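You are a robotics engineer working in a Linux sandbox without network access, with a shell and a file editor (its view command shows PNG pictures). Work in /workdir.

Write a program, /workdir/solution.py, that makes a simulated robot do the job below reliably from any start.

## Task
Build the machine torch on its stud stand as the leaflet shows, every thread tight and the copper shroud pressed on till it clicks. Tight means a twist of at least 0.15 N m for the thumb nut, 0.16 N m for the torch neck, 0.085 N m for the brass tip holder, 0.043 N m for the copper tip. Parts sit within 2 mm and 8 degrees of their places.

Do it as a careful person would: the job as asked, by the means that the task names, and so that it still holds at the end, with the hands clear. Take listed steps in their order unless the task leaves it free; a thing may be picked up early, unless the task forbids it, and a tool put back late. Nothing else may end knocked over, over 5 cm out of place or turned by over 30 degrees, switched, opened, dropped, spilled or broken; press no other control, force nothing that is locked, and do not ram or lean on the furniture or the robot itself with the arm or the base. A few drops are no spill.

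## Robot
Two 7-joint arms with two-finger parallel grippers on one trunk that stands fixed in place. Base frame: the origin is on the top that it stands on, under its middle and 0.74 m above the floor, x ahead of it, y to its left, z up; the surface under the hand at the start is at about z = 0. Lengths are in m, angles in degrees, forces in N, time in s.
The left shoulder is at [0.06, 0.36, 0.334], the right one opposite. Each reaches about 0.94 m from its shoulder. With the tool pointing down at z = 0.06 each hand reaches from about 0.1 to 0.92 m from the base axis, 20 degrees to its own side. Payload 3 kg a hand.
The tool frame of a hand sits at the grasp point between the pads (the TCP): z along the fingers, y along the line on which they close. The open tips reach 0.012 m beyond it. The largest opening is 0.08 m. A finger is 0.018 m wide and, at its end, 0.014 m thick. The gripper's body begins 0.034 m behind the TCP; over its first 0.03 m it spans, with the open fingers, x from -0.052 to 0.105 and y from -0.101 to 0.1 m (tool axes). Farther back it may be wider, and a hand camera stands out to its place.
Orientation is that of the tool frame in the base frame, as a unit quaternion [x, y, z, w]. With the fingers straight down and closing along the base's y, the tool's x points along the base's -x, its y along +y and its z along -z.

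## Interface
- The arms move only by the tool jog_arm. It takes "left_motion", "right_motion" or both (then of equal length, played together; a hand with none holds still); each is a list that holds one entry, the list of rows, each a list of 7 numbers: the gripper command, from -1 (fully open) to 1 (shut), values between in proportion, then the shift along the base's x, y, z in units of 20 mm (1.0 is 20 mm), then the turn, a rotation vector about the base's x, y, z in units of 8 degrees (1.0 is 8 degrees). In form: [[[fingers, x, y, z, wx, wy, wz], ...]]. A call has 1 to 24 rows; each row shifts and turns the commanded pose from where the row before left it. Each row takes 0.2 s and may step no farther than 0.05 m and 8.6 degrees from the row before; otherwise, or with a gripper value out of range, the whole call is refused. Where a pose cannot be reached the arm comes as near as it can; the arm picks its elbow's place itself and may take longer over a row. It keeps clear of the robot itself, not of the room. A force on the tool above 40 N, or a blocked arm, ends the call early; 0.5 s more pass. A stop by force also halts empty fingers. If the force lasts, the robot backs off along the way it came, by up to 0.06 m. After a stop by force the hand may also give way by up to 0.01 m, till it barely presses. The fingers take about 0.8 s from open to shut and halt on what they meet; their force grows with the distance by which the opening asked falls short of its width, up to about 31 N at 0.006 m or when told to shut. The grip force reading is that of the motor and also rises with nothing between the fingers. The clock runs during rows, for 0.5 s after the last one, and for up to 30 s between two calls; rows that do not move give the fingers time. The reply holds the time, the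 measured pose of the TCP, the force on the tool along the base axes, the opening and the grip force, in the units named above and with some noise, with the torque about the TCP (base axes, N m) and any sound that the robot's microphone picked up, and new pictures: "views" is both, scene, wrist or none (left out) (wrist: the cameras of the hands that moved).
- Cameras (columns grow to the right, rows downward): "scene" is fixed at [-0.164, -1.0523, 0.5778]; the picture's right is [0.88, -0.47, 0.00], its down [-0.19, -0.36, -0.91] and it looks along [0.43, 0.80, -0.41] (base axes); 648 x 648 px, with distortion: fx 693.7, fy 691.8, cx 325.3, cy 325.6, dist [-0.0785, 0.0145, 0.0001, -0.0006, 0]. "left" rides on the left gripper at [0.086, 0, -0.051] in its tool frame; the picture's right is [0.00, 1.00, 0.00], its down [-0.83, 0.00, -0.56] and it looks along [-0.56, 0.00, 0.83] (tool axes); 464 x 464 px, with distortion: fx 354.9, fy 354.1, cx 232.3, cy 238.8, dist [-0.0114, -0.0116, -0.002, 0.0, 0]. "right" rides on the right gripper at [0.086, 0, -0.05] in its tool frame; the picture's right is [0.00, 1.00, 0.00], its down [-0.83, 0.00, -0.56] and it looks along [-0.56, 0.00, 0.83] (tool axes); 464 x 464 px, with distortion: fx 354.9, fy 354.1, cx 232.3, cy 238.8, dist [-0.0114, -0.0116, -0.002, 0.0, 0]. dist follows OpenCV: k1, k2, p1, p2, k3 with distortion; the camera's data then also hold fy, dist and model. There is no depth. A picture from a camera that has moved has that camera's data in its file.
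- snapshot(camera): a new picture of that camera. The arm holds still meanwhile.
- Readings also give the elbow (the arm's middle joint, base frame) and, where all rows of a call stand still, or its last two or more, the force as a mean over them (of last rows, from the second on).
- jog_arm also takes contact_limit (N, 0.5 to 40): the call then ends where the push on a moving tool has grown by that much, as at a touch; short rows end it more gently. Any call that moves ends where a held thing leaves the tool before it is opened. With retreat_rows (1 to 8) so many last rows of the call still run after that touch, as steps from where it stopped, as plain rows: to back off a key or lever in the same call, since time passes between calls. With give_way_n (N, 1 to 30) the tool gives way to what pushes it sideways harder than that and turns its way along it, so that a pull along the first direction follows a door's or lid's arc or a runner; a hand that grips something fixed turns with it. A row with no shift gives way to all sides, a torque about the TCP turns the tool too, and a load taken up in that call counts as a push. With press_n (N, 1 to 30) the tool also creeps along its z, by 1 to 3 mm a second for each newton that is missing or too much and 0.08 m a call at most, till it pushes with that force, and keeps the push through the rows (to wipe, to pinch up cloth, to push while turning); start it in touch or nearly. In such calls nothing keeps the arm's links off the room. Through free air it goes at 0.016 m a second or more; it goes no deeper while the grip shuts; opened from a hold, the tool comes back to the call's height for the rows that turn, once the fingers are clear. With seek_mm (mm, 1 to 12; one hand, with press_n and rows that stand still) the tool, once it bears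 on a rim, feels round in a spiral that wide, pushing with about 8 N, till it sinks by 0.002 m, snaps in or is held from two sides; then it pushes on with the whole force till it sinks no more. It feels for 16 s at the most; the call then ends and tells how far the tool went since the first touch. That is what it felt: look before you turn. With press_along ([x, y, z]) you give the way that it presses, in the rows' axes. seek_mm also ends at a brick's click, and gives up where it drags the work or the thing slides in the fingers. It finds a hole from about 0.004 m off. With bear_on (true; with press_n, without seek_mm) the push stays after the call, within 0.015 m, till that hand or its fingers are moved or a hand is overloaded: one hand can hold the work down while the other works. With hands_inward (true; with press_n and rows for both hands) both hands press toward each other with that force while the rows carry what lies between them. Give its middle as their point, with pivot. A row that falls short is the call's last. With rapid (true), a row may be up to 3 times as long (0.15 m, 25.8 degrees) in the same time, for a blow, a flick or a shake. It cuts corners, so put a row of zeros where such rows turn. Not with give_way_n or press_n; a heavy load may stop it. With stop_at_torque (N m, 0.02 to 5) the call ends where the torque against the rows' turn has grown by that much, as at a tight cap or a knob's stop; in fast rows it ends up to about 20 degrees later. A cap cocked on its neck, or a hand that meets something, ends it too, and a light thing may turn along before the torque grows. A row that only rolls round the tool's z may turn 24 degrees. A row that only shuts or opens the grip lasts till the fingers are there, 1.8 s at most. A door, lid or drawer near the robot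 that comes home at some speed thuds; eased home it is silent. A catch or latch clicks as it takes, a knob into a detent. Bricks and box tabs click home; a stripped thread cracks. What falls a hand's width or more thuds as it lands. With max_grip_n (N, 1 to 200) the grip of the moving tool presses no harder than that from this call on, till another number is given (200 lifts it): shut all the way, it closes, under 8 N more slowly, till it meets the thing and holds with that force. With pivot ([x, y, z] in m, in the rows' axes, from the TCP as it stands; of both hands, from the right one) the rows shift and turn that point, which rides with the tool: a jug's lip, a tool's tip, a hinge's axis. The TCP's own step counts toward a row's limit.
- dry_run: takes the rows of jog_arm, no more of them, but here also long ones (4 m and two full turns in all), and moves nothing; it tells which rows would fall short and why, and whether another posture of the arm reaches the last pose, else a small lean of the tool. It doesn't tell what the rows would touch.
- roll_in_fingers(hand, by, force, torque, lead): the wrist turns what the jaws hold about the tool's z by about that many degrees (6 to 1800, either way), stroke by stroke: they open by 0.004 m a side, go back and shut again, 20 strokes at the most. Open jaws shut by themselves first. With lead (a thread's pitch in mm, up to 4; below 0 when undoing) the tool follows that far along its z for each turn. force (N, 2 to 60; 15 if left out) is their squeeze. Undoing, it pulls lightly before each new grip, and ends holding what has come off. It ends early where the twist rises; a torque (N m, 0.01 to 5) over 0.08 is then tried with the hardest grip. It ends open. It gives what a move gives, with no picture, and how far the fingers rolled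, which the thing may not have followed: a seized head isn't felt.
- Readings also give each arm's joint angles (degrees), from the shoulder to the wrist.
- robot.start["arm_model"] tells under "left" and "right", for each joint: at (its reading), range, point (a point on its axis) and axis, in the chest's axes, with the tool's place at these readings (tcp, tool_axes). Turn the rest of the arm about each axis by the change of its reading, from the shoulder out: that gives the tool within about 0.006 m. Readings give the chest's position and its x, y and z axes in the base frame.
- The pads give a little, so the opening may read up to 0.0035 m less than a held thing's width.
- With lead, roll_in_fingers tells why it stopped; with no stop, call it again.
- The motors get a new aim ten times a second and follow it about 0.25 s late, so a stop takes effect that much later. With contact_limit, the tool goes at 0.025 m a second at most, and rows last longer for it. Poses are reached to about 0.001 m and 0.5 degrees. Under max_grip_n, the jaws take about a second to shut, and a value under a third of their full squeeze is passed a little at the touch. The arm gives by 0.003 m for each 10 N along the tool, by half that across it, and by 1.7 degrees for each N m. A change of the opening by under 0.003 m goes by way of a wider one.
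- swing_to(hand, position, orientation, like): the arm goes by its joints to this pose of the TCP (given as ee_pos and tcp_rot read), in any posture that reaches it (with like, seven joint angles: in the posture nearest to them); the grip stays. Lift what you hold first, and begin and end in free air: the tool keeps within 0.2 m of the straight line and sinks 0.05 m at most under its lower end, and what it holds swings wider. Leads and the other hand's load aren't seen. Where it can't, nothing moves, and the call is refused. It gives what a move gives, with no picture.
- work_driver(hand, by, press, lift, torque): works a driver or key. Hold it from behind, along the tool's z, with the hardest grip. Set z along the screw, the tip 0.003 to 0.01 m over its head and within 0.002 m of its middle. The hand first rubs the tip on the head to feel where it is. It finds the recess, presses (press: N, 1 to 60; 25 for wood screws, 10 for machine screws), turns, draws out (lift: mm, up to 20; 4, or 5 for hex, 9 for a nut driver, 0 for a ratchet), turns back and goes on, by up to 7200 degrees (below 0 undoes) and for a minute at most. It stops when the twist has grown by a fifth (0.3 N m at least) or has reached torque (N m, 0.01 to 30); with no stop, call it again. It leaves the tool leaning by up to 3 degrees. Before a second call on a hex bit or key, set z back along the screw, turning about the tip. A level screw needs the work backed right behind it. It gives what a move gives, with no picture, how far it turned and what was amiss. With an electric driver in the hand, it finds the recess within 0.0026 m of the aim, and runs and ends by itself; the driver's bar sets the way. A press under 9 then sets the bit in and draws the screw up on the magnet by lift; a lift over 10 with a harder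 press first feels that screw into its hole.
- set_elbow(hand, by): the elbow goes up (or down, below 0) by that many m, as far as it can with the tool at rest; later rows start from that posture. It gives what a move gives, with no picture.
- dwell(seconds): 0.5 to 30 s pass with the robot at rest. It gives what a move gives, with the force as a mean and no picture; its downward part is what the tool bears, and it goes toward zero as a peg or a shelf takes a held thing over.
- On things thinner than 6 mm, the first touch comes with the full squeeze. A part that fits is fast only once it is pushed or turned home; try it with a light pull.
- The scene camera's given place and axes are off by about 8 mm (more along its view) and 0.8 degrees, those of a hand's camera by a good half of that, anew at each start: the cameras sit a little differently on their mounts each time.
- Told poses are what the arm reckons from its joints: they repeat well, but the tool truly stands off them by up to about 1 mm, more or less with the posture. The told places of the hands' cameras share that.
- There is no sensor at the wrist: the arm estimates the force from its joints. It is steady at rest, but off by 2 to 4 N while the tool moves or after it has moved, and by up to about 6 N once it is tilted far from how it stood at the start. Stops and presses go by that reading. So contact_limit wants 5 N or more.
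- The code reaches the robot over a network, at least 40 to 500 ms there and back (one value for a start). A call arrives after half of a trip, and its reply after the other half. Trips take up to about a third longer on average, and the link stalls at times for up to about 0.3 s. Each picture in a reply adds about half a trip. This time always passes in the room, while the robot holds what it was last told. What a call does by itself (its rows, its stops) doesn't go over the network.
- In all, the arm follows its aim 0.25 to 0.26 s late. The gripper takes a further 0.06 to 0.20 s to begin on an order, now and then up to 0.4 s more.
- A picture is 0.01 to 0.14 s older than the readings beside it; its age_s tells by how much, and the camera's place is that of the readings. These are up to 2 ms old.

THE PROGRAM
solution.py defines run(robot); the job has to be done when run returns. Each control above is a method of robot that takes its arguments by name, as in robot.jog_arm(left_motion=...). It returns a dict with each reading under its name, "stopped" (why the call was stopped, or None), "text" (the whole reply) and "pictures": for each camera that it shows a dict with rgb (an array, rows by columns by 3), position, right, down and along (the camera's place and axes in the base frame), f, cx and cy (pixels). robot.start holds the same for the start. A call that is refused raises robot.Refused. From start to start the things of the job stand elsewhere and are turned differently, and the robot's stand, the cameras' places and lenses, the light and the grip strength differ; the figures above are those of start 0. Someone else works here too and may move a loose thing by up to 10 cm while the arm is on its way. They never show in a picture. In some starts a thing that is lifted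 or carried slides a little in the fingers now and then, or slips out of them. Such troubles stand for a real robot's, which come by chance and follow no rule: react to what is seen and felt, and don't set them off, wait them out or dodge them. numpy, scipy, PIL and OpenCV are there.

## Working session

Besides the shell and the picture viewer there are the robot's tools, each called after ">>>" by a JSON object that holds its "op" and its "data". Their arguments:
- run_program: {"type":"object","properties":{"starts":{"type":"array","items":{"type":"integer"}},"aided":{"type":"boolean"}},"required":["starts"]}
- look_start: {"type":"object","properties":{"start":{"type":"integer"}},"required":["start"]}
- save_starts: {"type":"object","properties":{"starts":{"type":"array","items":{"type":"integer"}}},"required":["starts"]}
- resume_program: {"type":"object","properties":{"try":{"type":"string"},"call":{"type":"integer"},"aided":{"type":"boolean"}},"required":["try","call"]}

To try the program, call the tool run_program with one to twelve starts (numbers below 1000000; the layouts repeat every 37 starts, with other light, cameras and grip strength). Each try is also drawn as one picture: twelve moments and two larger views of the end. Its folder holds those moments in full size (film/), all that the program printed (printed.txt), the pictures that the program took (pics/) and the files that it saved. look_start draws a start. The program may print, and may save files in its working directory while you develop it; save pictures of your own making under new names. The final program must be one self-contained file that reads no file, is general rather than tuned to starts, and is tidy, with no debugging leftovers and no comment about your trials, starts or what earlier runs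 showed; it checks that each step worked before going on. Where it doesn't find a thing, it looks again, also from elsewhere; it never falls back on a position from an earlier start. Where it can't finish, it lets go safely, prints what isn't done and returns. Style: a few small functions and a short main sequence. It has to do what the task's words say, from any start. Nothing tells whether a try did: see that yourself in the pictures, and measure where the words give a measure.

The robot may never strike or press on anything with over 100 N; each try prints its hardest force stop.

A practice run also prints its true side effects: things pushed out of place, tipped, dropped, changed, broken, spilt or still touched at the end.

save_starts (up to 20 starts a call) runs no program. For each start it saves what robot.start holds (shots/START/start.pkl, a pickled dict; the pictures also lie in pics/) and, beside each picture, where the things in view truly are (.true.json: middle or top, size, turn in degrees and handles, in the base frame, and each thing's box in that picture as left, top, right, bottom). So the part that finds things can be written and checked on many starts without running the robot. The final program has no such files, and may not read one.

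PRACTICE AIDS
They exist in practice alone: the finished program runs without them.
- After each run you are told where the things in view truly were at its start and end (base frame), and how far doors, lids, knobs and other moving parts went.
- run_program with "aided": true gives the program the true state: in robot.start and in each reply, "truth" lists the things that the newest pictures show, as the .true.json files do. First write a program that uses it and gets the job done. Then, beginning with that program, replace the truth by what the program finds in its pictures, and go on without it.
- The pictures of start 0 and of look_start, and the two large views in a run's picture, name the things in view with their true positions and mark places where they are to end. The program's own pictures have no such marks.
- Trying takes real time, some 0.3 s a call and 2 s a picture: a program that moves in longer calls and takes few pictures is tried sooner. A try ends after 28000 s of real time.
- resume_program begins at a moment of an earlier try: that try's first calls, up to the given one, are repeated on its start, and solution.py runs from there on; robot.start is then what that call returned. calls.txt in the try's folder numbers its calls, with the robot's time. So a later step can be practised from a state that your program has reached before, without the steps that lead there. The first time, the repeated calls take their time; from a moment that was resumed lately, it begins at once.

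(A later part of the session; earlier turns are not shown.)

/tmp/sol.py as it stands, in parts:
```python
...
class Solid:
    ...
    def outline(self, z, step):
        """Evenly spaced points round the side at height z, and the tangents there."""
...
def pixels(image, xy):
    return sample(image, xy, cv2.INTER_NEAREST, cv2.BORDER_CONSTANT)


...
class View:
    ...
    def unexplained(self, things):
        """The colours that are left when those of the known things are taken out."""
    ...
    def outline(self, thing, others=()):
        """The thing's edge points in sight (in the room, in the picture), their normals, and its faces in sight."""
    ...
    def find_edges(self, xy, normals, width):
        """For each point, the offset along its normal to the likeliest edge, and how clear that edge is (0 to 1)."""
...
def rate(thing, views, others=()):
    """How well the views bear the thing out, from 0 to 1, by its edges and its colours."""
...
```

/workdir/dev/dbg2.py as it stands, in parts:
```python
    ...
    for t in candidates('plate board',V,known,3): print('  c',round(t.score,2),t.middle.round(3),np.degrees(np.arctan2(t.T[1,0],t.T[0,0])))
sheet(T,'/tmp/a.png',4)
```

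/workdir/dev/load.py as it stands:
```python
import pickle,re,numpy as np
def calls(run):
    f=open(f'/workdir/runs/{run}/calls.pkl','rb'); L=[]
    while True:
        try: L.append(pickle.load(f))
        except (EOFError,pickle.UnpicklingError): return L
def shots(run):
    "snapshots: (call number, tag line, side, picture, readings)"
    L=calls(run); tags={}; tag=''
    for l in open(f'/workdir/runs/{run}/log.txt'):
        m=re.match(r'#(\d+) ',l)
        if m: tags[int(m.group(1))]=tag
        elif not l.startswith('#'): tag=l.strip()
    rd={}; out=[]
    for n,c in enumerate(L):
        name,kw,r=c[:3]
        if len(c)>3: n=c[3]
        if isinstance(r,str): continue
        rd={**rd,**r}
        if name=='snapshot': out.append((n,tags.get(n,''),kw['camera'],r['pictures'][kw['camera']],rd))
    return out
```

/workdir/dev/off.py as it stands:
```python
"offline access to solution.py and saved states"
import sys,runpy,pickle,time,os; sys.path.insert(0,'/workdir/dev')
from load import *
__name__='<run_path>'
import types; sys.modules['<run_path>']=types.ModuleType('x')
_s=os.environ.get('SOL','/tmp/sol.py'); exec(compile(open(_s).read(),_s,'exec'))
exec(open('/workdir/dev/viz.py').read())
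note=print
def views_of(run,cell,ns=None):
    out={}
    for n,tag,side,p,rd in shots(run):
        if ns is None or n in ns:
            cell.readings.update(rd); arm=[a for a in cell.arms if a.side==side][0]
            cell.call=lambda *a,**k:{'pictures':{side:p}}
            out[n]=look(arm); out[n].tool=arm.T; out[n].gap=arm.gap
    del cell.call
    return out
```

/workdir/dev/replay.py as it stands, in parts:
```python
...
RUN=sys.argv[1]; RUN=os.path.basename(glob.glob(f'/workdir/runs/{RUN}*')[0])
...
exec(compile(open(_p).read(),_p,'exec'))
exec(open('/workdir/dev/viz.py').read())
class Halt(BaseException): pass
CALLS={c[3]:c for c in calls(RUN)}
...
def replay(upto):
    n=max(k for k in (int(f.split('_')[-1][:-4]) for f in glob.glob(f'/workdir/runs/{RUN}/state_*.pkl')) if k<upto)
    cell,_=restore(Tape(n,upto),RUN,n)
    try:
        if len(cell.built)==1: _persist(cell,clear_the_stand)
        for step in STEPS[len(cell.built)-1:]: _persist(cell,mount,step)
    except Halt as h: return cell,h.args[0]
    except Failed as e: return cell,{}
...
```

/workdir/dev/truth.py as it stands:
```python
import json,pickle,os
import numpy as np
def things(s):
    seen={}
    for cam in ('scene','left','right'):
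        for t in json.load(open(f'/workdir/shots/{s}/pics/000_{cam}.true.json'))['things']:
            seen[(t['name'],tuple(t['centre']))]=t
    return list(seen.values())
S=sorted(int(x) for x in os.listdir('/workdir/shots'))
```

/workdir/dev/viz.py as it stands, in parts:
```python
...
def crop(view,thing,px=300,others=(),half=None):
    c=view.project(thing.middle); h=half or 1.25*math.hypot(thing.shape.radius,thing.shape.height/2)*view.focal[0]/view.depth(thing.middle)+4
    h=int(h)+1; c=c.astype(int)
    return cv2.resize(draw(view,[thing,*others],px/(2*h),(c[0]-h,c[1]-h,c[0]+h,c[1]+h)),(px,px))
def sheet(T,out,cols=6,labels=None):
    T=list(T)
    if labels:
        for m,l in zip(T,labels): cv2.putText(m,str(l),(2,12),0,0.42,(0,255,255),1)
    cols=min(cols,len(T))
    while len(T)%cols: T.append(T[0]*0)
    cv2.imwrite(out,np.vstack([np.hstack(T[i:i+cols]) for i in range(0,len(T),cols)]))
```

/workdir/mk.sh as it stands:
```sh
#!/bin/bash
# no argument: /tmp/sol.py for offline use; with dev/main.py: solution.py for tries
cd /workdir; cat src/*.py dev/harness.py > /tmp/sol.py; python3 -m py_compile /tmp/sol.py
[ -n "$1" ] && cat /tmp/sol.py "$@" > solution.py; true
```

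```bash
cd /workdir; cat > dev/lowrate.py <<'EOF'
"pictures of the low ratings: args run pattern limit"
import sys,re,os,glob
RUNA=sys.argv[1]; 
exec(open('/workdir/dev/replay.py').read())
import pickle
GOT=[]
_track=track
def track(thing,views,spread,others,about=None):
    r=_track(thing,views,spread,others,about)
    GOT.append((sys._getframe(1).f_code.co_name,r,views[-1],list(others),CELL_N())); return r
_Tape=Tape
class Tape(_Tape):
    def __init__(s,*a): _Tape.__init__(s,*a); globals()['CELL_N']=lambda:s.n
def print(*a): pass
def parts(thing,view,others):
    _, xy, normals, faces, bits, share = view.outline(thing, others)
    if len(xy)<5 or len(faces)<3: return 0,0,0,share
    offsets, clear = view.find_edges(xy, normals, 2); left = view.unexplained(others)
    return np.mean(clear * np.exp(-(offsets / 1.2) ** 2)),(pixels(view.colours, faces) & bits > 0).mean(),(pixels(left, faces) & bits > 0).mean(),share
states=sorted(int(f.split('_')[-1][:-4]) for f in glob.glob(f'/workdir/runs/{RUN}/state_*.pkl'))
out=[]
for a,b in zip(states,states[1:]+[max(CALLS)]):
    GOT.clear()
    try: replay(b)
    except AssertionError as e: pass
    for fn,r,v,o,n in GOT:
        if r.score<float(sys.argv[2]) or fn=='home_in' and rate(r,[v],o)<float(sys.argv[2]):
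            out.append((RUN[4:],n,fn,r.kind,r.score,parts(r,v,o),crop(v,r,220)))
pickle.dump(out,open(f'/tmp/low_{RUN}.pkl','wb'))
EOF
export OMP_NUM_THREADS=1; (for s in 45 44 40; do python3 dev/lowrate.py 028_start$s 0.23; done) & (for s in 51 71 43 70 42; do python3 dev/lowrate.py 028_start$s 0.23; done); wait
cat > /tmp/l2.py <<'EOF'
import pickle,glob,cv2,numpy as np,collections
exec(open('/workdir/dev/viz.py').read())
L=[o for f in sorted(glob.glob('/tmp/low_028*.pkl')) for o in pickle.load(open(f,'rb'))]
print(collections.Counter((o[0],o[2],o[3]) for o in L))
seen=collections.Counter(); S=[]
for o in L:
    k=(o[0],o[2],o[3]); seen[k]+=1
    if seen[k] in (1,5): S.append(o)
T=[]
for o in S[:42]:
    im=o[-1].copy(); cv2.putText(im,f'{o[0][5:]} {o[1]} {o[2]} {o[4]:.2f}',(2,12),0,0.42,(0,255,255),1); cv2.putText(im,' '.join(f'{v:.2f}' for v in o[5]),(2,212),0,0.45,(0,255,255),1); T.append(im)
sheet(T,'/tmp/a.png',7)
EOF
python3 /tmp/l2.py
```

```text
Counter({('start44', 'wind_back', 'thumb nut'): 8, ('start44', 'aim', 'torch neck'): 8, ('start51', 'home_in', 'thumb nut'): 8, ('start44', 'check_grip', 'thumb nut'): 5, ('start71', 'home_in', 'thumb nut'): 5, ('start45', 'check_grip', 'thumb nut'): 4, ('start42', 'check_grip', 'thumb nut'): 3, ('start40', 'check_grip', 'thumb nut'): 2, ('start42', 'aim', 'neck plate'): 2, ('start42', 'aim', 'torch neck'): 2, ('start43', 'aim', 'torch neck'): 2, ('start44', 'home_in', 'die spring'): 2, ('start44', 'aim', 'stand'): 2, ('start45', 'aim', 'stand'): 2, ('start45', 'wind_back', 'thumb nut'): 2, ('start40', 'home_in', 'thumb nut'): 1, ('start40', 'check_grip', 'insulator ring'): 1, ('start42', 'home_in', 'neck plate'): 1, ('start42', 'check_grip', 'torch neck'): 1, ('start43', 'check_grip', 'thumb nut'): 1, ('start43', 'check_grip',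 'gas diffuser'): 1, ('start44', 'check_grip', 'insulating plate'): 1, ('start45', 'home_in', 'thumb nut'): 1, ('start51', 'check_grip', 'thumb nut'): 1, ('start70', 'home_in', 'insulating plate'): 1, ('start70', 'home_in', 'thumb nut'): 1})
```

View /tmp/a.png

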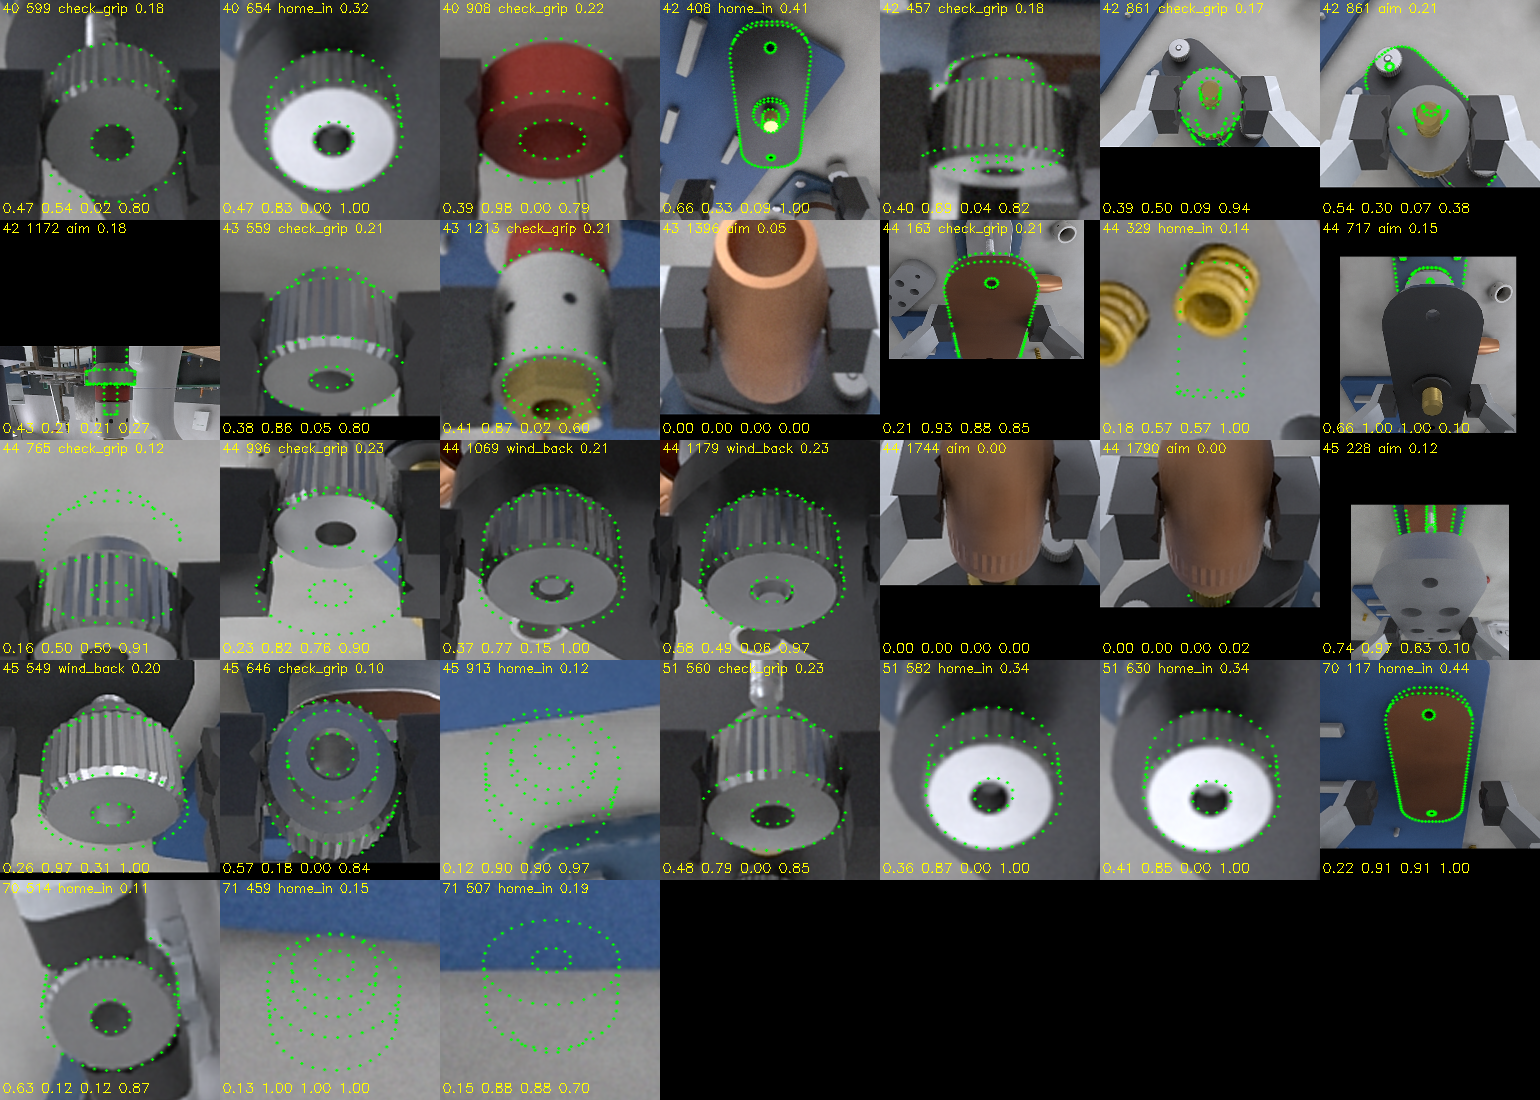

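```bash
cd /workdir; f(){ grep -v "^#[0-9]" runs/028_start$1/log.txt | grep -v "refresh.*False" | cut -c1-150 | sed 's/ \+/ /g' | grep -v "stroke " ; }; echo 71; f 71 | grep "THING thumb\|THING torch"; f 71 | awk '/CHECKPOINT mount thumb/{p=1} p' | grep -v "aim\|check_grip" | head -60; python3 - <<'EOF'
import sys; sys.path.insert(0,'/workdir/dev')
from load import *
for run in ('028_start71',):
    C=calls(run); seen=[]
    for c in C:
        for t in c[2].get('truth',[]):
            if 'nut' in t['name'] or 'torch neck' in t['name']:
                k=(t['name'],tuple(np.round(t['centre'],2)),t['tilt']//10)
                if k not in seen: seen.append(k); print(c[3],t['name'],t['centre'],t['tilt'])
EOF
grep -n "STOP.*40\|above 40" runs/028_start71/log.txt | cut -c1-400
```

```text
71
 THING torch neck 0.26 [388.9 -9.6 18.7] 90 <-3 1 -8 t90/71>
 THING thumb nut 0.57 [445. -73.4 6.9] 0 <-0 1 -1 t0/0>
 THING thumb nut 0.43 [473.3 374. 10.8] 126 <65 382 1 t126/33>
CHECKPOINT mount thumb nut cpu=82 441
 refresh thumb nut True 0.25 [471.9 359.4 11. ] [-14.4 -1.4 1.6] 90 <87 359 0 t90/90>
MISHAP the thumb nut is not where it was
 refresh thumb nut True 0.34 [418. 424.9 12.9] [ 9.6 4. -2.7] 121 <33 425 2 t121/90>
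PICK thumb nut left 8.5 -110.0 [-7.8 0. 9.4] 12
 home_in 0.15 0.13 [ 0.2 -0. 0.5] [ 0.1 -0.1 -0.9] <33 425 2 t121/90>
MISHAP the thumb nut is not where it was
 refresh thumb nut True 0.3 [415.6 422.6 10.7] [-2.4 -2.2 -2.2] 86 <31 423 -0 t86/90>
PICK thumb nut left 7.8 90.0 [8. 0. 3.8] 4
 home_in 0.33 0.12 [-0.1 0.3 0.3] [ 2. -0. -0.4] <31 423 0 t88/90>
MISHAP the thumb nut is not where it was
 refresh thumb nut True 0.31 [418.9 422.7 10.4] [ 3.2 0. -0.3] 87 <34 423 -1 t87/90>
PICK thumb nut left 8.2 80.0 [7.9 0. 5.5] 7
 home_in 0.16 0.11 [-0. -0.1 0.3] [ 0.4 -0. -0. ] <34 423 -0 t87/90>
MISHAP the thumb nut is not where it was
 refresh thumb nut True 0.31 [418.6 422.7 10.2] [-0.3 -0. -0.2] 87 <34 423 -1 t87/90>
PICK thumb nut left 8.0 90.0 [4. 0. 4.8] 3
 home_in 0.35 0.13 [ 0.1 -0. 0.6] [ 2. -0. 0.1] <34 423 -0 t89/90>
MISHAP the thumb nut is not where it was
 refresh thumb nut True 0.31 [414.9 422.7 9.7] [-3.7 0.1 -0.4] 87 <30 423 -1 t87/90>
PICK thumb nut left 7.9 80.0 [7.9 0. 6.5] 7
 home_in 0.19 0.15 [ 0.1 -0.3 -1. ] [ 1.4 -0. 0.3] <30 422 -2 t88/90>
MISHAP the thumb nut is not where it was
 refresh thumb nut True 0.29 [418.9 422.8 11.2] [4. 0. 1.5] 88 <34 423 0 t88/90>
MISHAP the thumb nut is not where it was
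 refresh thumb nut True 0.28 [473.2 393.2 11.2] [ 0.6 -0.1 0.7] 123 <88 393 0 t123/90>
MISHAP the thumb nut is not where it was
END cpu=121
0 thumb nut [0.445, -0.074, 0.008] 0
0 thumb nut [0.408, -0.008, 0.01] 33
0 torch neck [0.392, -0.011, 0.027] 71
332 thumb nut [0.413, -0.007, 0.008] 1
332 torch neck [0.39, -0.011, 0.023] 77
334 torch neck [0.389, -0.009, 0.026] 83
335 thumb nut [0.385, -0.004, 0.01] 39
335 torch neck [0.396, -0.017, 0.021] 110
336 thumb nut [0.385, -0.004, 0.01] 40
336 torch neck [0.397, -0.016, 0.02] 107
337 thumb nut [0.385, 0.0, 0.011] 90
337 torch neck [0.394, -0.016, 0.014] 91
216:#174 t=263.0 rt=503 jog_arm {'right_motion': '5x[1.0, 0.0, 0.0, -0.118, -0.0, 0.0, 0.0]', 'contact_limit': 6} p=[0.2906, 0.0065, 0.0346] F=[0.0, 1.2, 0.5] M=[-0.22, 0.09, -0.03] g=0.0493 20.2N STOP 5 (right hand): the force on the tool passed its limit at 40 N (the readings are from after the stop) {'stops so far': '1, the hardest at 40 N'} 
273:#217 t=318.0 rt=587 jog_arm {'right_motion': '2x[1.0, 0.0, 0.0, -0.116, 0.0, 0.0, -0.0]', 'contact_limit': 6} p=[0.2906, 0.0066, 0.0446] F=[0.3, -1.0, -1.7] M=[0.0, 0.08, -0.1] g=0.05 20.3N STOP 2 (right hand): TOUCH {'stops so far': '1, the hardest at 40 N'} 
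328:#258 t=365.6 rt=646 jog_arm {'right_motion': '8x[1.0, 0.0, 0.0, -0.108, -0.0, -0.0, 0.0]', 'contact_limit': 6} p=[0.2794, 0.0412, 0.0596] F=[-0.6, 0.0, 0.9] M=[-0.03, -0.09, 0.03] g=0.0109 19.8N STOP 8 (right hand): TOUCH {'stops so far': '1, the hardest at 40 N'} 
394:#310 t=439.6 rt=718 jog_arm {'right_motion': '8x[1.0, 0.0, 0.0, -0.108, -0.0, 0.0, -0.0]', 'contact_limit': 6} p=[0.3029, 0.0394, 0.0596] F=[0.6, 0.2, 1.8] M=[-0.16, 0.22, 0.12] g=0.0112 19.9N STOP 8 (right hand): TOUCH {'stops so far': '1, the hardest at 40 N'} 
428:#334 t=467.8 rt=751 jog_arm {'right_motion': '1x[0.5, -0.005, 0.009, -0.914, 0.022, -0.006, -0.022]', 'contact_limit': 10} p=[0.4504, 0.0093, 0.0466] F=[0.2, -0.4, 2.8] M=[-0.1, 0.19, -0.07] g=0.0203 0.4N STOP 1 (right hand): TOUCH {'stops so far': '1, the hardest at 40 N'} 
451:#351 t=487.1 rt=781 jog_arm {'right_motion': '8x[1.0, 0.0, 0.0, -0.108, 0.0, -0.0, 0.0]', 'contact_limit': 6} p=[0.2794, 0.003, 0.059] F=[0.0, -0.2, 2.9] M=[0.03, 0.07, 0.05] g=0.0109 20.2N STOP 8 (right hand): TOUCH {'stops so far': '1, the hardest at 40 N'} 
512:#398 t=549.8 rt=852 jog_arm {'left_motion': '8x[1.0, 0.0, 0.0, -0.108, -0.0, -0.0, 0.0]', 'contact_limit': 6} p=[0.3019, 0.0012, 0.06] F=[-0.2, 3.3, -0.2] M=[-0.39, 0.16, 0.1] g=0.0109 19.6N STOP 8 (left hand): TOUCH {'stops so far': '1, the hardest at 40 N'} 
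```

```bash
cd /workdir; f(){ grep -v "^#[0-9]" runs/028_start$1/log.txt | grep -v "refresh.*False" | cut -c1-150 | sed 's/ \+/ /g' | grep -v "stroke " ; }; echo 70; f 70 | awk '/CHECKPOINT mount thumb/{p=1} p' | grep -v "aim\|REFUSED" | head -40;  echo 46; f 46 | grep -v THING | head -30; echo 45; f 45 | awk '/CHECKPOINT mount thumb/{p=1} p' | tail -32
```

```text
70
CHECKPOINT mount thumb nut cpu=78 472
 refresh thumb nut True 0.49 [ 173.4 -203.4 7.4] [-1.5 -0.7 -1.4] 180 <0 -0 -1 t180/180>
PICK thumb nut left 9.2 180.0 [0. 0. 1.8] 0
 home_in 0.49 0.45 [-0.3 -0.2 -0.9] [-0. 0. 0.] <0 -1 -2 t180/180>
 home_in 0.46 0.47 [-0.1 0.1 -0.3] [ 0. 0. -0.] <0 -0 -1 t180/180>
 check_grip 0.5 0.52 [-0. -0.4 -0.5] [-0. -0.4 -0.5] -0.4 <0 1 -0 t180/179>
HANDOVER [ 23. 33. 1. 136. 81. 132. -62.] [ 32. -37. 14. 163. -108. -9. -40.] 0.0 [ 0. 0. 11.8]
HANDOVER [ 29. 34. 1. 128. 97. 145. -91.] [ 54. -49. -1. 164. -15. 29. -175.] 0.0 [ 0. 0. 11.8]
HANDOVER [ 41. 31. -6. 164. 125. 153. -128.] [ 53. -33. -2. 157. 49. 41. 87.] 0.0 [ 0. 0. 11.8]
 check_grip 0.48 0.3 [-0.1 0.3 -1.4] [-0.1 0.7 -1.1] -7.7 <-0 0 -2 t40/40>
 home_in 0.11 0.16 [ 1.5 -0.1 1.3] [ 0.5 0.1 -0. ] <1 -1 1 t40/40>
MISHAP the thumb nut is not where it was
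MISHAP the left hand finds no place to lay the thumb nut down
MISHAP the left hand finds no place to lay the thumb nut down
MISHAP the left hand finds no place to lay the thumb nut down
MISHAP the left hand finds no place to lay the thumb nut down
MISHAP the left hand finds no place to lay the thumb nut down
MISHAP the left hand finds no place to lay the thumb nut down
MISHAP the left hand finds no place to lay the thumb nut down
END cpu=84
46
CHECKPOINT clear_the_stand cpu=41 93
ASIDE brass tip holder [ 0.254 -0.163 0.019]
 refresh brass tip holder True 0.65 [ 252.5 -163.7 18.9] [-1.5 -0.9 -0.3] 0 <-2 -1 -1 t0/0>
PICK brass tip holder left 1.6 0.0 [ 0. 0. 28.] 0
 home_in 0.76 0.75 [-0.2 -0.4 -0. ] [-0. -0. -0.5] <-2 -1 -1 t0/0>
 home_in 0.79 0.9 [-0.2 -0.4 -0.6] [-0. -0. -1.9] <-2 -1 -2 t0/0>
 check_grip 0.74 0.78 [-0. -1.1 -0.2] [-0.1 -1.1 -0.2] -0.5 <-2 -1 -1 t0/0>
 lower -1.6 of 0 [-0.2 0.8]
CHECKPOINT mount insulating plate cpu=49 126
 refresh insulating plate True 0.76 [174.7 82. 21.1] [-0.2 0.4 -1.2] 0 <-1 0 -2 t0/0>
PICK insulating plate right 4.2 0.0 [-14. 0. 7.] 0
 home_in 0.52 0.49 [ 1.3 -0.3 2.4] [-0. -0. -0.5] <-0 -0 1 t0/0>
 home_in 0.47 0.29 [ 1.1 -0.9 2.5] [-0. 0. -0.5] <-0 -1 1 t0/0>
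 check_grip 0.3 0.32 [-0. 0.1 1.7] [-0.1 0.1 1.8] 0.7 <-1 -1 -1 t0/0>
MISHAP the hands find no way to pass the insulating plate on
MISHAP the right hand finds no place to lay the insulating plate down
MISHAP the right hand finds no place to lay the insulating plate down
MISHAP the right hand finds no place to lay the insulating plate down
MISHAP the right hand finds no place to lay the insulating plate down
MISHAP the right hand finds no place to lay the insulating plate down
MISHAP the right hand finds no place to lay the insulating plate down
MISHAP the right hand finds no place to lay the insulating plate down
END cpu=52
45
#- swing_to left[87, 15, -32, 154, -150, -16, -153] REFUSED it found no way there; nothing moved
 lower -1.2 of 0 [-0.3 -0.3]
 refresh thumb nut True 0.5 [173.1 139. 10.6] [1.4 0.7 0.9] 90 <1 -0 -0 t90/90>
PICK thumb nut right 5.2 90.0 [4. 0. 7.8] 0
 home_in 0.47 0.45 [ 0.1 0.1 -0.3] [ 0. 0. -0.9] <1 0 -1 t90/90>
 home_in 0.5 0.56 [ 0.2 0.4 -0.6] [ 0. -0. -0.9] <1 0 -1 t90/90>
 check_grip 0.41 0.42 [-0. 0.9 0.2] [-0. 0.9 0.3] 0.4 <1 0 -1 t90/90>
PUT thumb nut right [ -3. 23. -4. 163. 84. 91. -6.]
 check_grip 0.25 0.25 [0.5 0.3 0. ] [0.4 0.3 0. ] -0.1 <1 1 -1 t0/0>
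 aim 2 0.4 [-0.8 0.1 0.6] [-0. -0. 0.25]
 check_grip 0.27 0.28 [ 1. -0.2 0. ] [ 0.9 -0.2 0.1] 0.1 <0 0 -0 t0/0>
 aim 3 0.4 [-0.7 -0.2 0.6] [-0. -0. 0.24]
 lower -0.6 of 10.4 [0.1 0.5]
 in place 0.42 [0.3 0. 0.6] 0.9 rival 0.11 [-16.6 -5.6 -3.6] 90 <0 -0 -0 t0/0>
 home_in 0.54 0.46 [ 0.9 -0. -0.9] [-0. -0. -0.] <1 -0 -1 t0/0>
 home_in 0.51 0.48 [ 0.8 0.1 -0.8] [ 0. -0. -0.] <1 -0 -1 t0/0>
 come_down [ 77. 23. -12. 129. 10. 29. 73.] height 5.38 base 0.47 [ 0.1 -0.5 -0.1]
MISHAP the thumb nut does not run down its thread
 in place 0.46 [ 0.1 -0. -8.9] 0.6 rival 0.21 [ 6.9 -5.3 -7.2] 90 <1 -0 7 t0/0>
MISHAP the thumb nut is not in its place
 refresh thumb nut True 0.43 [ 291.1 -128. 75.7] [0. 0.1 0.2] 0 <1 -0 -1 t0/0>
PICK thumb nut left 0.9 0.0 [ 0. 0. 16.8] 0
 home_in 0.39 0.34 [ 0.1 -0.2 -0.3] [-0. 0. 0.] <1 -0 -2 t0/0>
 home_in 0.38 0.38 [ 0.1 -0.1 -0.1] [-0. -0. -0.1] <1 -0 -1 t0/0>
MISHAP the thumb nut slipped out of the fingers
 refresh thumb nut True 0.31 [252.2 29.5 13.4] [ 6.6 5.5 -1.2] 115 <-38 61 -62 t115/0>
PICK thumb nut left 9.1 -120.0 [-7.5 0. 6.8] 9
 home_in 0.12 0.12 [2.5 1.7 2.4] [-0.1 0.1 -1.2] <-35 63 -59 t115/0>
MISHAP the thumb nut is not where it was
 refresh thumb nut True 0.22 [262.1 17.6 11.1] [ 9.9 -11.8 -2.3] 125 <-28 50 -64 t125/0>
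MISHAP the thumb nut is not where it was
END cpu=136
```

```bash
cd /workdir; f(){ grep -v "^#[0-9]" runs/028_start$1/log.txt | grep -v "refresh.*False" | cut -c1-150 | sed 's/ \+/ /g' | grep -v "stroke \|THING\|REFUSED" ; }; echo 44; f 44 | awk '/CHECKPOINT mount die/{p=1} /CHECKPOINT mount torch/{p=0} p' | grep -v "aim" | head -120
```

```text
44
CHECKPOINT mount die spring cpu=65 215
 refresh die spring True 0.64 [178.5 272.8 12.9] [ 0. -0.7 0.8] 0 <1 -0 1 t0/0>
PICK die spring right 5.1 -10.0 [-0.7 0. 26.4] 10
 home_in 0.81 0.79 [ 0.3 -0.1 0.7] [ 0. 0. -0.1] <1 -0 2 t0/0>
 home_in 0.79 0.76 [0.2 0.1 0.6] [ 0. 0. -0.1] <1 -0 1 t0/0>
 check_grip 0.71 0.7 [-0. -0.4 0.1] [-0.1 -0.4 0.1] -0.5 <1 -0 2 t0/0>
PUT die spring right [ 50. 6. 5. 143. 2. 41. -171.]
 check_grip 0.76 0.79 [-0. 0.5 -0.3] [-0.1 0.5 -0.3] -0.8 <2 1 2 t0/0>
 check_grip 0.79 0.82 [-0. 0. 0.2] [-0.1 0.1 0.3] -0.9 <1 1 1 t0/0>
 lower -0.3 of 11.8 [-0.1 0.3]
 in place 0.62 [-0. 0.1 -0.8] 0.3 rival 0.67 [1. 1.2 7.3] 61 <1 1 1 t0/0>
CHECKPOINT mount die spring cpu=69 265
 refresh die spring True 0.69 [503.2 295.8 12.1] [-0.7 0.7 -0.1] 0 <-1 -0 0 t0/0>
PICK die spring left 1.5 0.0 [ 0. 0. 26.5] 0
 home_in 0.76 0.75 [ 0.9 -0.4 -1.4] [ 0. -0. -0.1] <0 -1 -1 t0/0>
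 home_in 0.69 0.62 [ 0.8 -0.6 -1.4] [ 0. -0. -0.2] <-0 -1 -1 t0/0>
 check_grip 0.44 0.61 [-0. -0.8 -0.4] [-0.5 -0.8 0.4] -3.5 <-0 -1 -1 t0/0>
PUT die spring left [ 51. 2. 8. 152. -0. 26. 28.]
 check_grip 0.48 0.76 [-0. -0. -0.1] [-0.5 -0. 0.4] -3.6 TURNED <1 -0 -1 t4/0>
 check_grip 0.8 0.8 [ 0. -0.3 0.4] [ 0. -0.3 0.4] 0.2 <1 -2 -2 t0/4>
 lower -0.4 of 11.8 [-0.1 0.1]
 in place 0.46 [ 0. 0.1 -1.5] 0.8 rival 0.73 [-4.6 3.1 13. ] 41 <2 -2 -1 t0/0>
 in place 0.67 [-1.6 1.9 -0.8] 0.4 rival 0.51 [ 2.8 4.2 11.8] 50 <2 -2 -1 t0/0>
MISHAP the die spring is not in its place
 refresh die spring True 0.59 [328.8 257.4 24.6] [-0.2 -0.6 -0.1] 0 <-0 -1 1 t0/0>
ASIDE die spring [0.278 0.002 0.044]
 refresh die spring True 0.36 [283.1 4.9 56.3] [ 5.1 2.8 11.8] 47 <5 3 10 t47/0>
PICK die spring left 1.5 -50.0 [-3.1 0. 22.1] 18
 home_in 0.14 0.14 [-2.2 1.2 -1.5] [ 0.6 0.3 -2. ] <3 4 9 t46/0>
MISHAP the die spring is not where it was
 refresh die spring True 0.52 [328.7 257.3 24.5] [-0.1 -0.1 -0. ] 0 <-0 -1 1 t0/0>
ASIDE die spring [0.283 0.005 0.056]
 refresh die spring True 0.37 [283.1 5.3 56.6] [0.1 0.4 0.3] 43 <5 3 11 t43/0>
PICK die spring left 1.9 -140.0 [-2.6 0. 1.4] 12
 home_in 0.42 0.63 [-3.9 0.1 -2.1] [ 1.2 -0.7 1.4] <1 3 8 t139/0>
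 home_in 0.52 0.67 [-3.6 1.1 -0.4] [ 1.1 -0.7 1.3] <1 4 10 t138/0>
 check_grip 0.41 0.56 [ 0. -0.7 3.4] [-0.5 0.2 2.8] -8.7 <1 4 6 t138/8>
 lower 8.9 of 0 [-0.3 -1. ]
 refresh die spring True 0.57 [328.8 257.8 23.4] [ 0.1 0.5 -1.2] 1 <-0 -0 -1 t1/0>
PICK die spring right 2.7 180.0 [ 0. 0. -2.5] 1
 home_in 0.61 0.63 [ 0.4 -0.1 0.7] [-1.1 -1.2 0.2] <0 -0 0 t179/0>
 home_in 0.6 0.61 [ 0.2 -0.3 0.3] [-1. -2. 0.5] <0 -0 -0 t178/0>
 check_grip 0.51 0.46 [-0. -0.2 -0.9] [-0.1 -0.2 -0.5] -0.6 <1 -0 0 t178/0>
PUT die spring right [ 60. 2. -2. 152. -0. 26. 89.]
 check_grip 0.61 0.62 [ 0. -0. -0.5] [ 0. -0. -0.4] 0.1 <0 -1 -0 t180/2>
 check_grip 0.61 0.6 [-0. -0.6 -0.1] [-0.1 -0.6 -0.1] -0.1 <1 -0 0 t180/2>
 lower -1.2 of 11.8 [-0.2 0.1]
 in place 0.66 [ 0.1 0.2 -1.2] 1.1 rival 0.69 [-6.7 3.8 16.6] 42 <1 -1 1 t0/0>
CHECKPOINT mount die spring cpu=82 413
 refresh die spring True 0.71 [267. 435.1 12.7] [-0. -0.7 -0.1] 0 <0 -1 1 t0/0>
PICK die spring left 4.8 170.0 [ 0.7 0. -2.4] 10
 home_in 0.73 0.79 [-0.8 0.2 -0.9] [-0. 0. 0.1] <-1 -1 -0 t180/0>
 home_in 0.73 0.76 [-0.8 0.3 -0.7] [-0. 0. 0.2] <-1 -1 -0 t180/0>
 check_grip 0.51 0.58 [-0. -0.7 0. ] [-0.2 -0.7 0.2] -1.4 <0 -1 -0 t180/0>
MISHAP the hand finds no way to set the die spring down
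MISHAP the left hand finds no place to lay the die spring down
MISHAP the left hand finds no place to lay the die spring down
 lower 1.4 of 0 [-0. -0.1]
 refresh die spring True 0.7 [142.7 15.8 5.1] [ -1. 0.8 -14.3] 90 <1 -0 -1 t90/90>
PICK die spring left 13.7 -90.0 [-9. 0. -1.5] 0
 home_in 0.68 0.84 [ 0.1 -0.1 0.2] [-0. 0. -0.3] <1 -0 -1 t90/90>
 home_in 0.67 0.7 [0.2 0. 0.6] [-0. 0. -0.3] <1 -0 -0 t90/90>
 check_grip 0.64 0.78 [-0. -0.1 -0.8] [-0.1 -0.1 -0.9] -1.8 <1 1 -0 t90/90>
HANDOVER [ 6. 20. 1. 136. 65. 88. -171.] [ 58. 4. 1. 128. -20. 38. -165.] 0.0 [ 0. 0. 26.5]
 check_grip 0.73 0.84 [ 0.2 -0.2 -0. ] [ 0.3 -0.2 -0.2] -1.5 <-0 1 -1 t17/163>
 home_in 0.69 0.77 [-0.1 -0.8 0.4] [-0.6 0.9 -0.6] <1 0 -0 t16/163>
 home_in 0.67 0.67 [-0. -0.8 0.1] [-0.6 0.7 -0.6] <-0 0 -1 t16/163>
 check_grip 0.61 0.65 [-0. 0.7 -2.3] [-1.7 0.8 1.1] -13.4 <0 0 1 t16/163>
MISHAP the hand finds no way to set the die spring down
 lower 3.1 of 0 [0.1 0.3]
 refresh die spring True 0.67 [419.1 328.2 23.7] [-0.9 0.3 -0.2] 180 <-1 0 -0 t180/0>
PICK die spring left 1.9 0.0 [ 0. 0. 26.5] 0
 home_in 0.54 0.58 [ 0.6 -0.8 -0.4] [-0. -0. -0.1] <-0 -1 -1 t0/0>
 home_in 0.32 0.0 [ 0.6 -0.8 -0.4] [-0. -0. -0.1] <56 60 -1 t0/0>
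MISHAP the die spring is not where it was
 refresh die spring True 0.0 [419.7 327.4 23.3] [ 0. -0.1 -0. ] 0 <56 60 -1 t0/0>
MISHAP the die spring is not where it was
 refresh die spring True 0.52 [363.3 266.7 24.4] [0. 0.3 0.3] 0 <-1 -0 0 t0/0>
PICK die spring right 2.5 180.0 [ 0. 0. -2.5] 0
 home_in 0.72 0.76 [1.3 0.3 0.7] [0. 0. 0.1] <1 0 1 t180/0>
 home_in 0.7 0.71 [1.3 0.3 1.2] [-0. 0. 0.3] <1 0 2 t180/0>
 check_grip 0.6 0.6 [-0. -0.7 -0.6] [-0. -0.7 -0.5] 0.2 <0 0 2 t180/1>
PUT die spring right [ 52. 8. 7. 144. -2. 29. -180.]
 check_grip 0.5 0.5 [ 0. 1. -0.] [ 0.4 0.9 -0.4] 2.9 <-0 1 2 t180/0>
 check_grip 0.57 0.56 [ 0. 0.1 -0.6] [ 0.1 0.1 -0.6] 0.6 <0 1 2 t180/0>
 lower 0.2 of 11.8 [0.2 0.5]
 in place 0.61 [-0.1 0.1 -1. ] 0.7 rival 0.78 [ 4.8 9.3 18.1] 30 <0 -0 1 t0/0>
 in place 0.65 [ 0.3 0.3 -0.6] 1.0 rival 0.37 [ 4. 0.7 11. ] 36 <0 -0 1 t0/0>
CHECKPOINT mount die spring cpu=101 634
 refresh die spring True 0.76 [429.3 79.3 12.1] [ 1.3 -1. -1.5] 0 <0 0 0 t0/180>
PICK die spring right 1.5 0.0 [ 0. 0. 26.5] 0
 home_in 0.73 0.5 [-0. 0.3 0.1] [ 0. 0. -0.1] <0 1 0 t0/180>
 home_in 0.76 0.76 [-0. 0.3 0.1] [ 0. 0. -0.2] <0 1 0 t0/180>
 check_grip 0.69 0.66 [ 0. -0.2 -0.3] [ 0.1 -0.2 -0.4] 0.9 <-0 0 -0 t0/180>
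PUT die spring right [ 56. 6. 5. 146. -1. 28. -148.]
 check_grip 0.65 0.7 [-0. 0.3 -0.5] [-0.1 0.3 -0.4] -0.8 <0 0 1 t0/180>
 check_grip 0.7 0.7 [ 0. 0.2 -0.5] [ 0.1 0.2 -0.6] 1.0 <0 1 0 t0/180>
 lower -1.4 of 11.8 [-0.3 -0.1]
 in place 0.68 [ 0. 0. -0.9] 0.5 rival 0.67 [ 3.3 1.9 10.9] 46 <0 -0 1 t0/180>
CHECKPOINT mount neck plate cpu=105 672
 refresh neck plate True 0.45 [285. 351.8 30.4] [ 0. 0.2 -0.3] 0 <0 -0 -1 t0/0>
PICK neck plate right 2.8 0.0 [14. 0. 21.] 0
 home_in 0.6 0.54 [0.3 0.2 1.5] [-0. 0. -0.] <0 -0 1 t0/0>
 home_in 0.57 0.45 [0.2 0.3 1.5] [-0. 0. -0.] <0 0 1 t0/0>
 check_grip 0.44 0.49 [-0. 0.2 -0.1] [-0.2 0.2 -0.2] 0.1 <-0 0 1 t0/0>
PUT neck plate right [ 56. 7. 4. 146. -1. 28. -30.]
 check_grip 0.26 0.42 [-0. -0.1 0.4] [-0.1 -1.1 2.9] -3.3 TURNED <1 -0 1 t3/3>
 check_grip 0.4 0.42 [-0. 0.5 0. ] [-0.2 0.5 0.1] 0.0 <0 -0 0 t0/0>
 lower 0.1 of 38.7 [0.1 0.1]
 in place 0.45 [0.4 0.1 0.3] 0.4 rival 0.22 [1.2 0.9 0.6] 4 <1 -1 0 t0/0>
CHECKPOINT mount thumb nut cpu=112 727
 refresh thumb nut True 0.51 [ 177.1 -263.8 7.2] [-1.2 -0.6 -0.5] 0 <0 -1 -1 t0/0>
PICK thumb nut left 4.0 -10.0 [-0.7 0. 15.7] 10
 home_in 0.49 0.52 [-0.1 0.6 -0.8] [ 0. -0. 0.] <0 -0 -2 t0/0>
 home_in 0.47 0.47 [ 0.1 0.8 -0.4] [-0. -0. -0.1] <0 -0 -1 t0/0>
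 check_grip 0.12 0.13 [0.3 0.6 9.5] [0.4 0.2 8.5] -6.0 <0 -2 -11 t0/0>
MISHAP the thumb nut has shifted in the fingers
 lower -0.4 of 0 [-0.2 -0.5]
 refresh thumb nut True 0.53 [ 203.5 -321. 6.5] [ 0.2 1. -0.2] 0 <0 -0 -1 t0/0>
PICK thumb nut left 5.6 -20.0 [-1.4 0. 17.6] 20
```

```bash
cd /workdir; cat dev/data.py dev/tfind.py dev/tf.sh; ls known | head -50 | tr '\n' ' '
```

```text
"survey data: cell, views, truth"
import glob,json
sys.path.insert(0,'/workdir/dev')
import truth as _truth
def survey_data(run,tags=('SURVEY',)):
    st=sorted(glob.glob(f'/workdir/runs/{run}/state_*.pkl'),key=lambda f:int(f.split('_')[-1][:-4]))[0]
    cell,ex=restore(None,run,int(st.split('_')[-1][:-4]))
    S=[s for s in shots(run) if s[1].startswith(tags)]
    for arm in cell.arms:
        px=np.concatenate([s[3]['rgb'][:340:4,::4].reshape(-1,3) for s in S if s[2]==arm.side]).astype(float)+1
        m=np.median(px,0)
        for k in range(4):
            d=np.log(px/m); near=(np.ptp(d,axis=1)<0.3/(k+1))&(np.abs(d[:,1])<0.4); m=np.median(px[near],0)
        arm.white=m
    V=views_of(run,cell,[s[0] for s in S])
    seen={}
    for c in calls(run):
        for t in c[2].get('truth',[]): seen[(t['name'],tuple(t['centre']))]=t
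    for t in _truth.things(int(run.split('start')[1])%37): seen.setdefault((t['name'],tuple(t['centre'])),t)
    return cell,list(V.values()),list(seen.values())
RUNS=[os.path.basename(r) for r in sorted(glob.glob('/workdir/runs/02[3-5]_*'))]
exec(open('/workdir/dev/off.py').read()); exec(open('/workdir/dev/data.py').read())
T=[]; labs=[]; C=[]
def note(*a): C.append(a[1:])
for run in [r for r in RUNS if len(sys.argv)<2 or r.split('start')[1] in sys.argv[1].split(',')]:
    cell,V,TR=survey_data(run); known=[cell.things[0]]+[Thing("robot's foot",pose(a.foot)) for a in cell.arms]; t00=time.process_time(); line=[]; C.clear()
    take_stock(V,known)
    pickle.dump(([(t.kind,t.T,t.score) for t in known],TR),open(f'/workdir/known/{run.split("start")[1]}.pkl','wb'))
    for kind in list(SHAPES)[:14]:
        ts=[t for t in known if t.kind==kind]; line.append(kind.split()[-1][:5])
        if lacking(kind,known): line.append(f'!!MISSING{lacking(kind,known)}')
        for t in ts:
            tr=min([x for x in TR if x['name'].endswith(kind)] or [dict(centre=t.middle,tilt=0)],key=lambda x:np.linalg.norm(x['centre']-t.middle))
            d=np.linalg.norm((tr['centre']-t.middle)*[1,1,0.5])*1000; tilt=angle(t.axis,UP); e=abs(tilt-tr['tilt'])
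            if kind in TWO_ENDED: e=min(e,abs(180-tilt-tr['tilt']))
            bad=d>5 or e>12 or t.score<0.3
            line.append(f"{t.score*100:.0f}"+(f" !!d={d:.0f} t{tilt:.0f}/{tr['tilt']}" if bad else ''))
            if bad:
                for v in nearest_views(V,t.middle)[:2]: T.append(crop(v,t,128)); labs.append(run[9:]+' '+kind[-8:])
        ru=[c[1] for c in C if c[0]==kind and all(np.linalg.norm(c[2]-t.middle)>0.012 for t in ts)]
        if ru and max(ru)>0.25: line.append(f'[{max(ru)*100:.0f}]')
    print(run[9:],f'{time.process_time()-t00:.0f}s',' '.join(line),flush=True)
if T: sheet(T,os.environ.get('OUT','/tmp/a.png'),12,labs)
#!/bin/bash
cd /workdir; ./mk.sh; export OMP_NUM_THREADS=1 OPENCV_NUM_THREADS=1
rm -f /tmp/p1.png /tmp/p2.png
OUT=/tmp/p1.png python3 dev/${3:-tfind.py} $1 > /tmp/o1 2>&1 & OUT=/tmp/p2.png python3 dev/${3:-tfind.py} $2 > /tmp/o2 2>&1; wait; cat /tmp/o1 /tmp/o2
python3 -c "
import cv2,numpy as np
I=[i for i in (cv2.imread(f'/tmp/p{k}.png') for k in (1,2)) if i is not None]
if I:
    w=max(i.shape[1] for i in I); cv2.imwrite('/tmp/a.png',np.vstack([np.pad(i,((0,0),(0,w-i.shape[1]),(0,0))) for i in I]))
" 2>/dev/null
0.pkl 1.pkl 10.pkl 11.pkl 12.pkl 13.pkl 14.pkl 15.pkl 16.pkl 17.pkl 18.pkl 19.pkl 2.pkl 20.pkl 21.pkl 22.pkl 23.pkl 24.pkl 25.pkl 26.pkl 27.pkl 29.pkl 3.pkl 30.pkl 31.pkl 32.pkl 33.pkl 34.pkl 35.pkl 36.pkl 4.pkl 5.pkl 6.pkl 7.pkl 8.pkl 9.pkl 
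```

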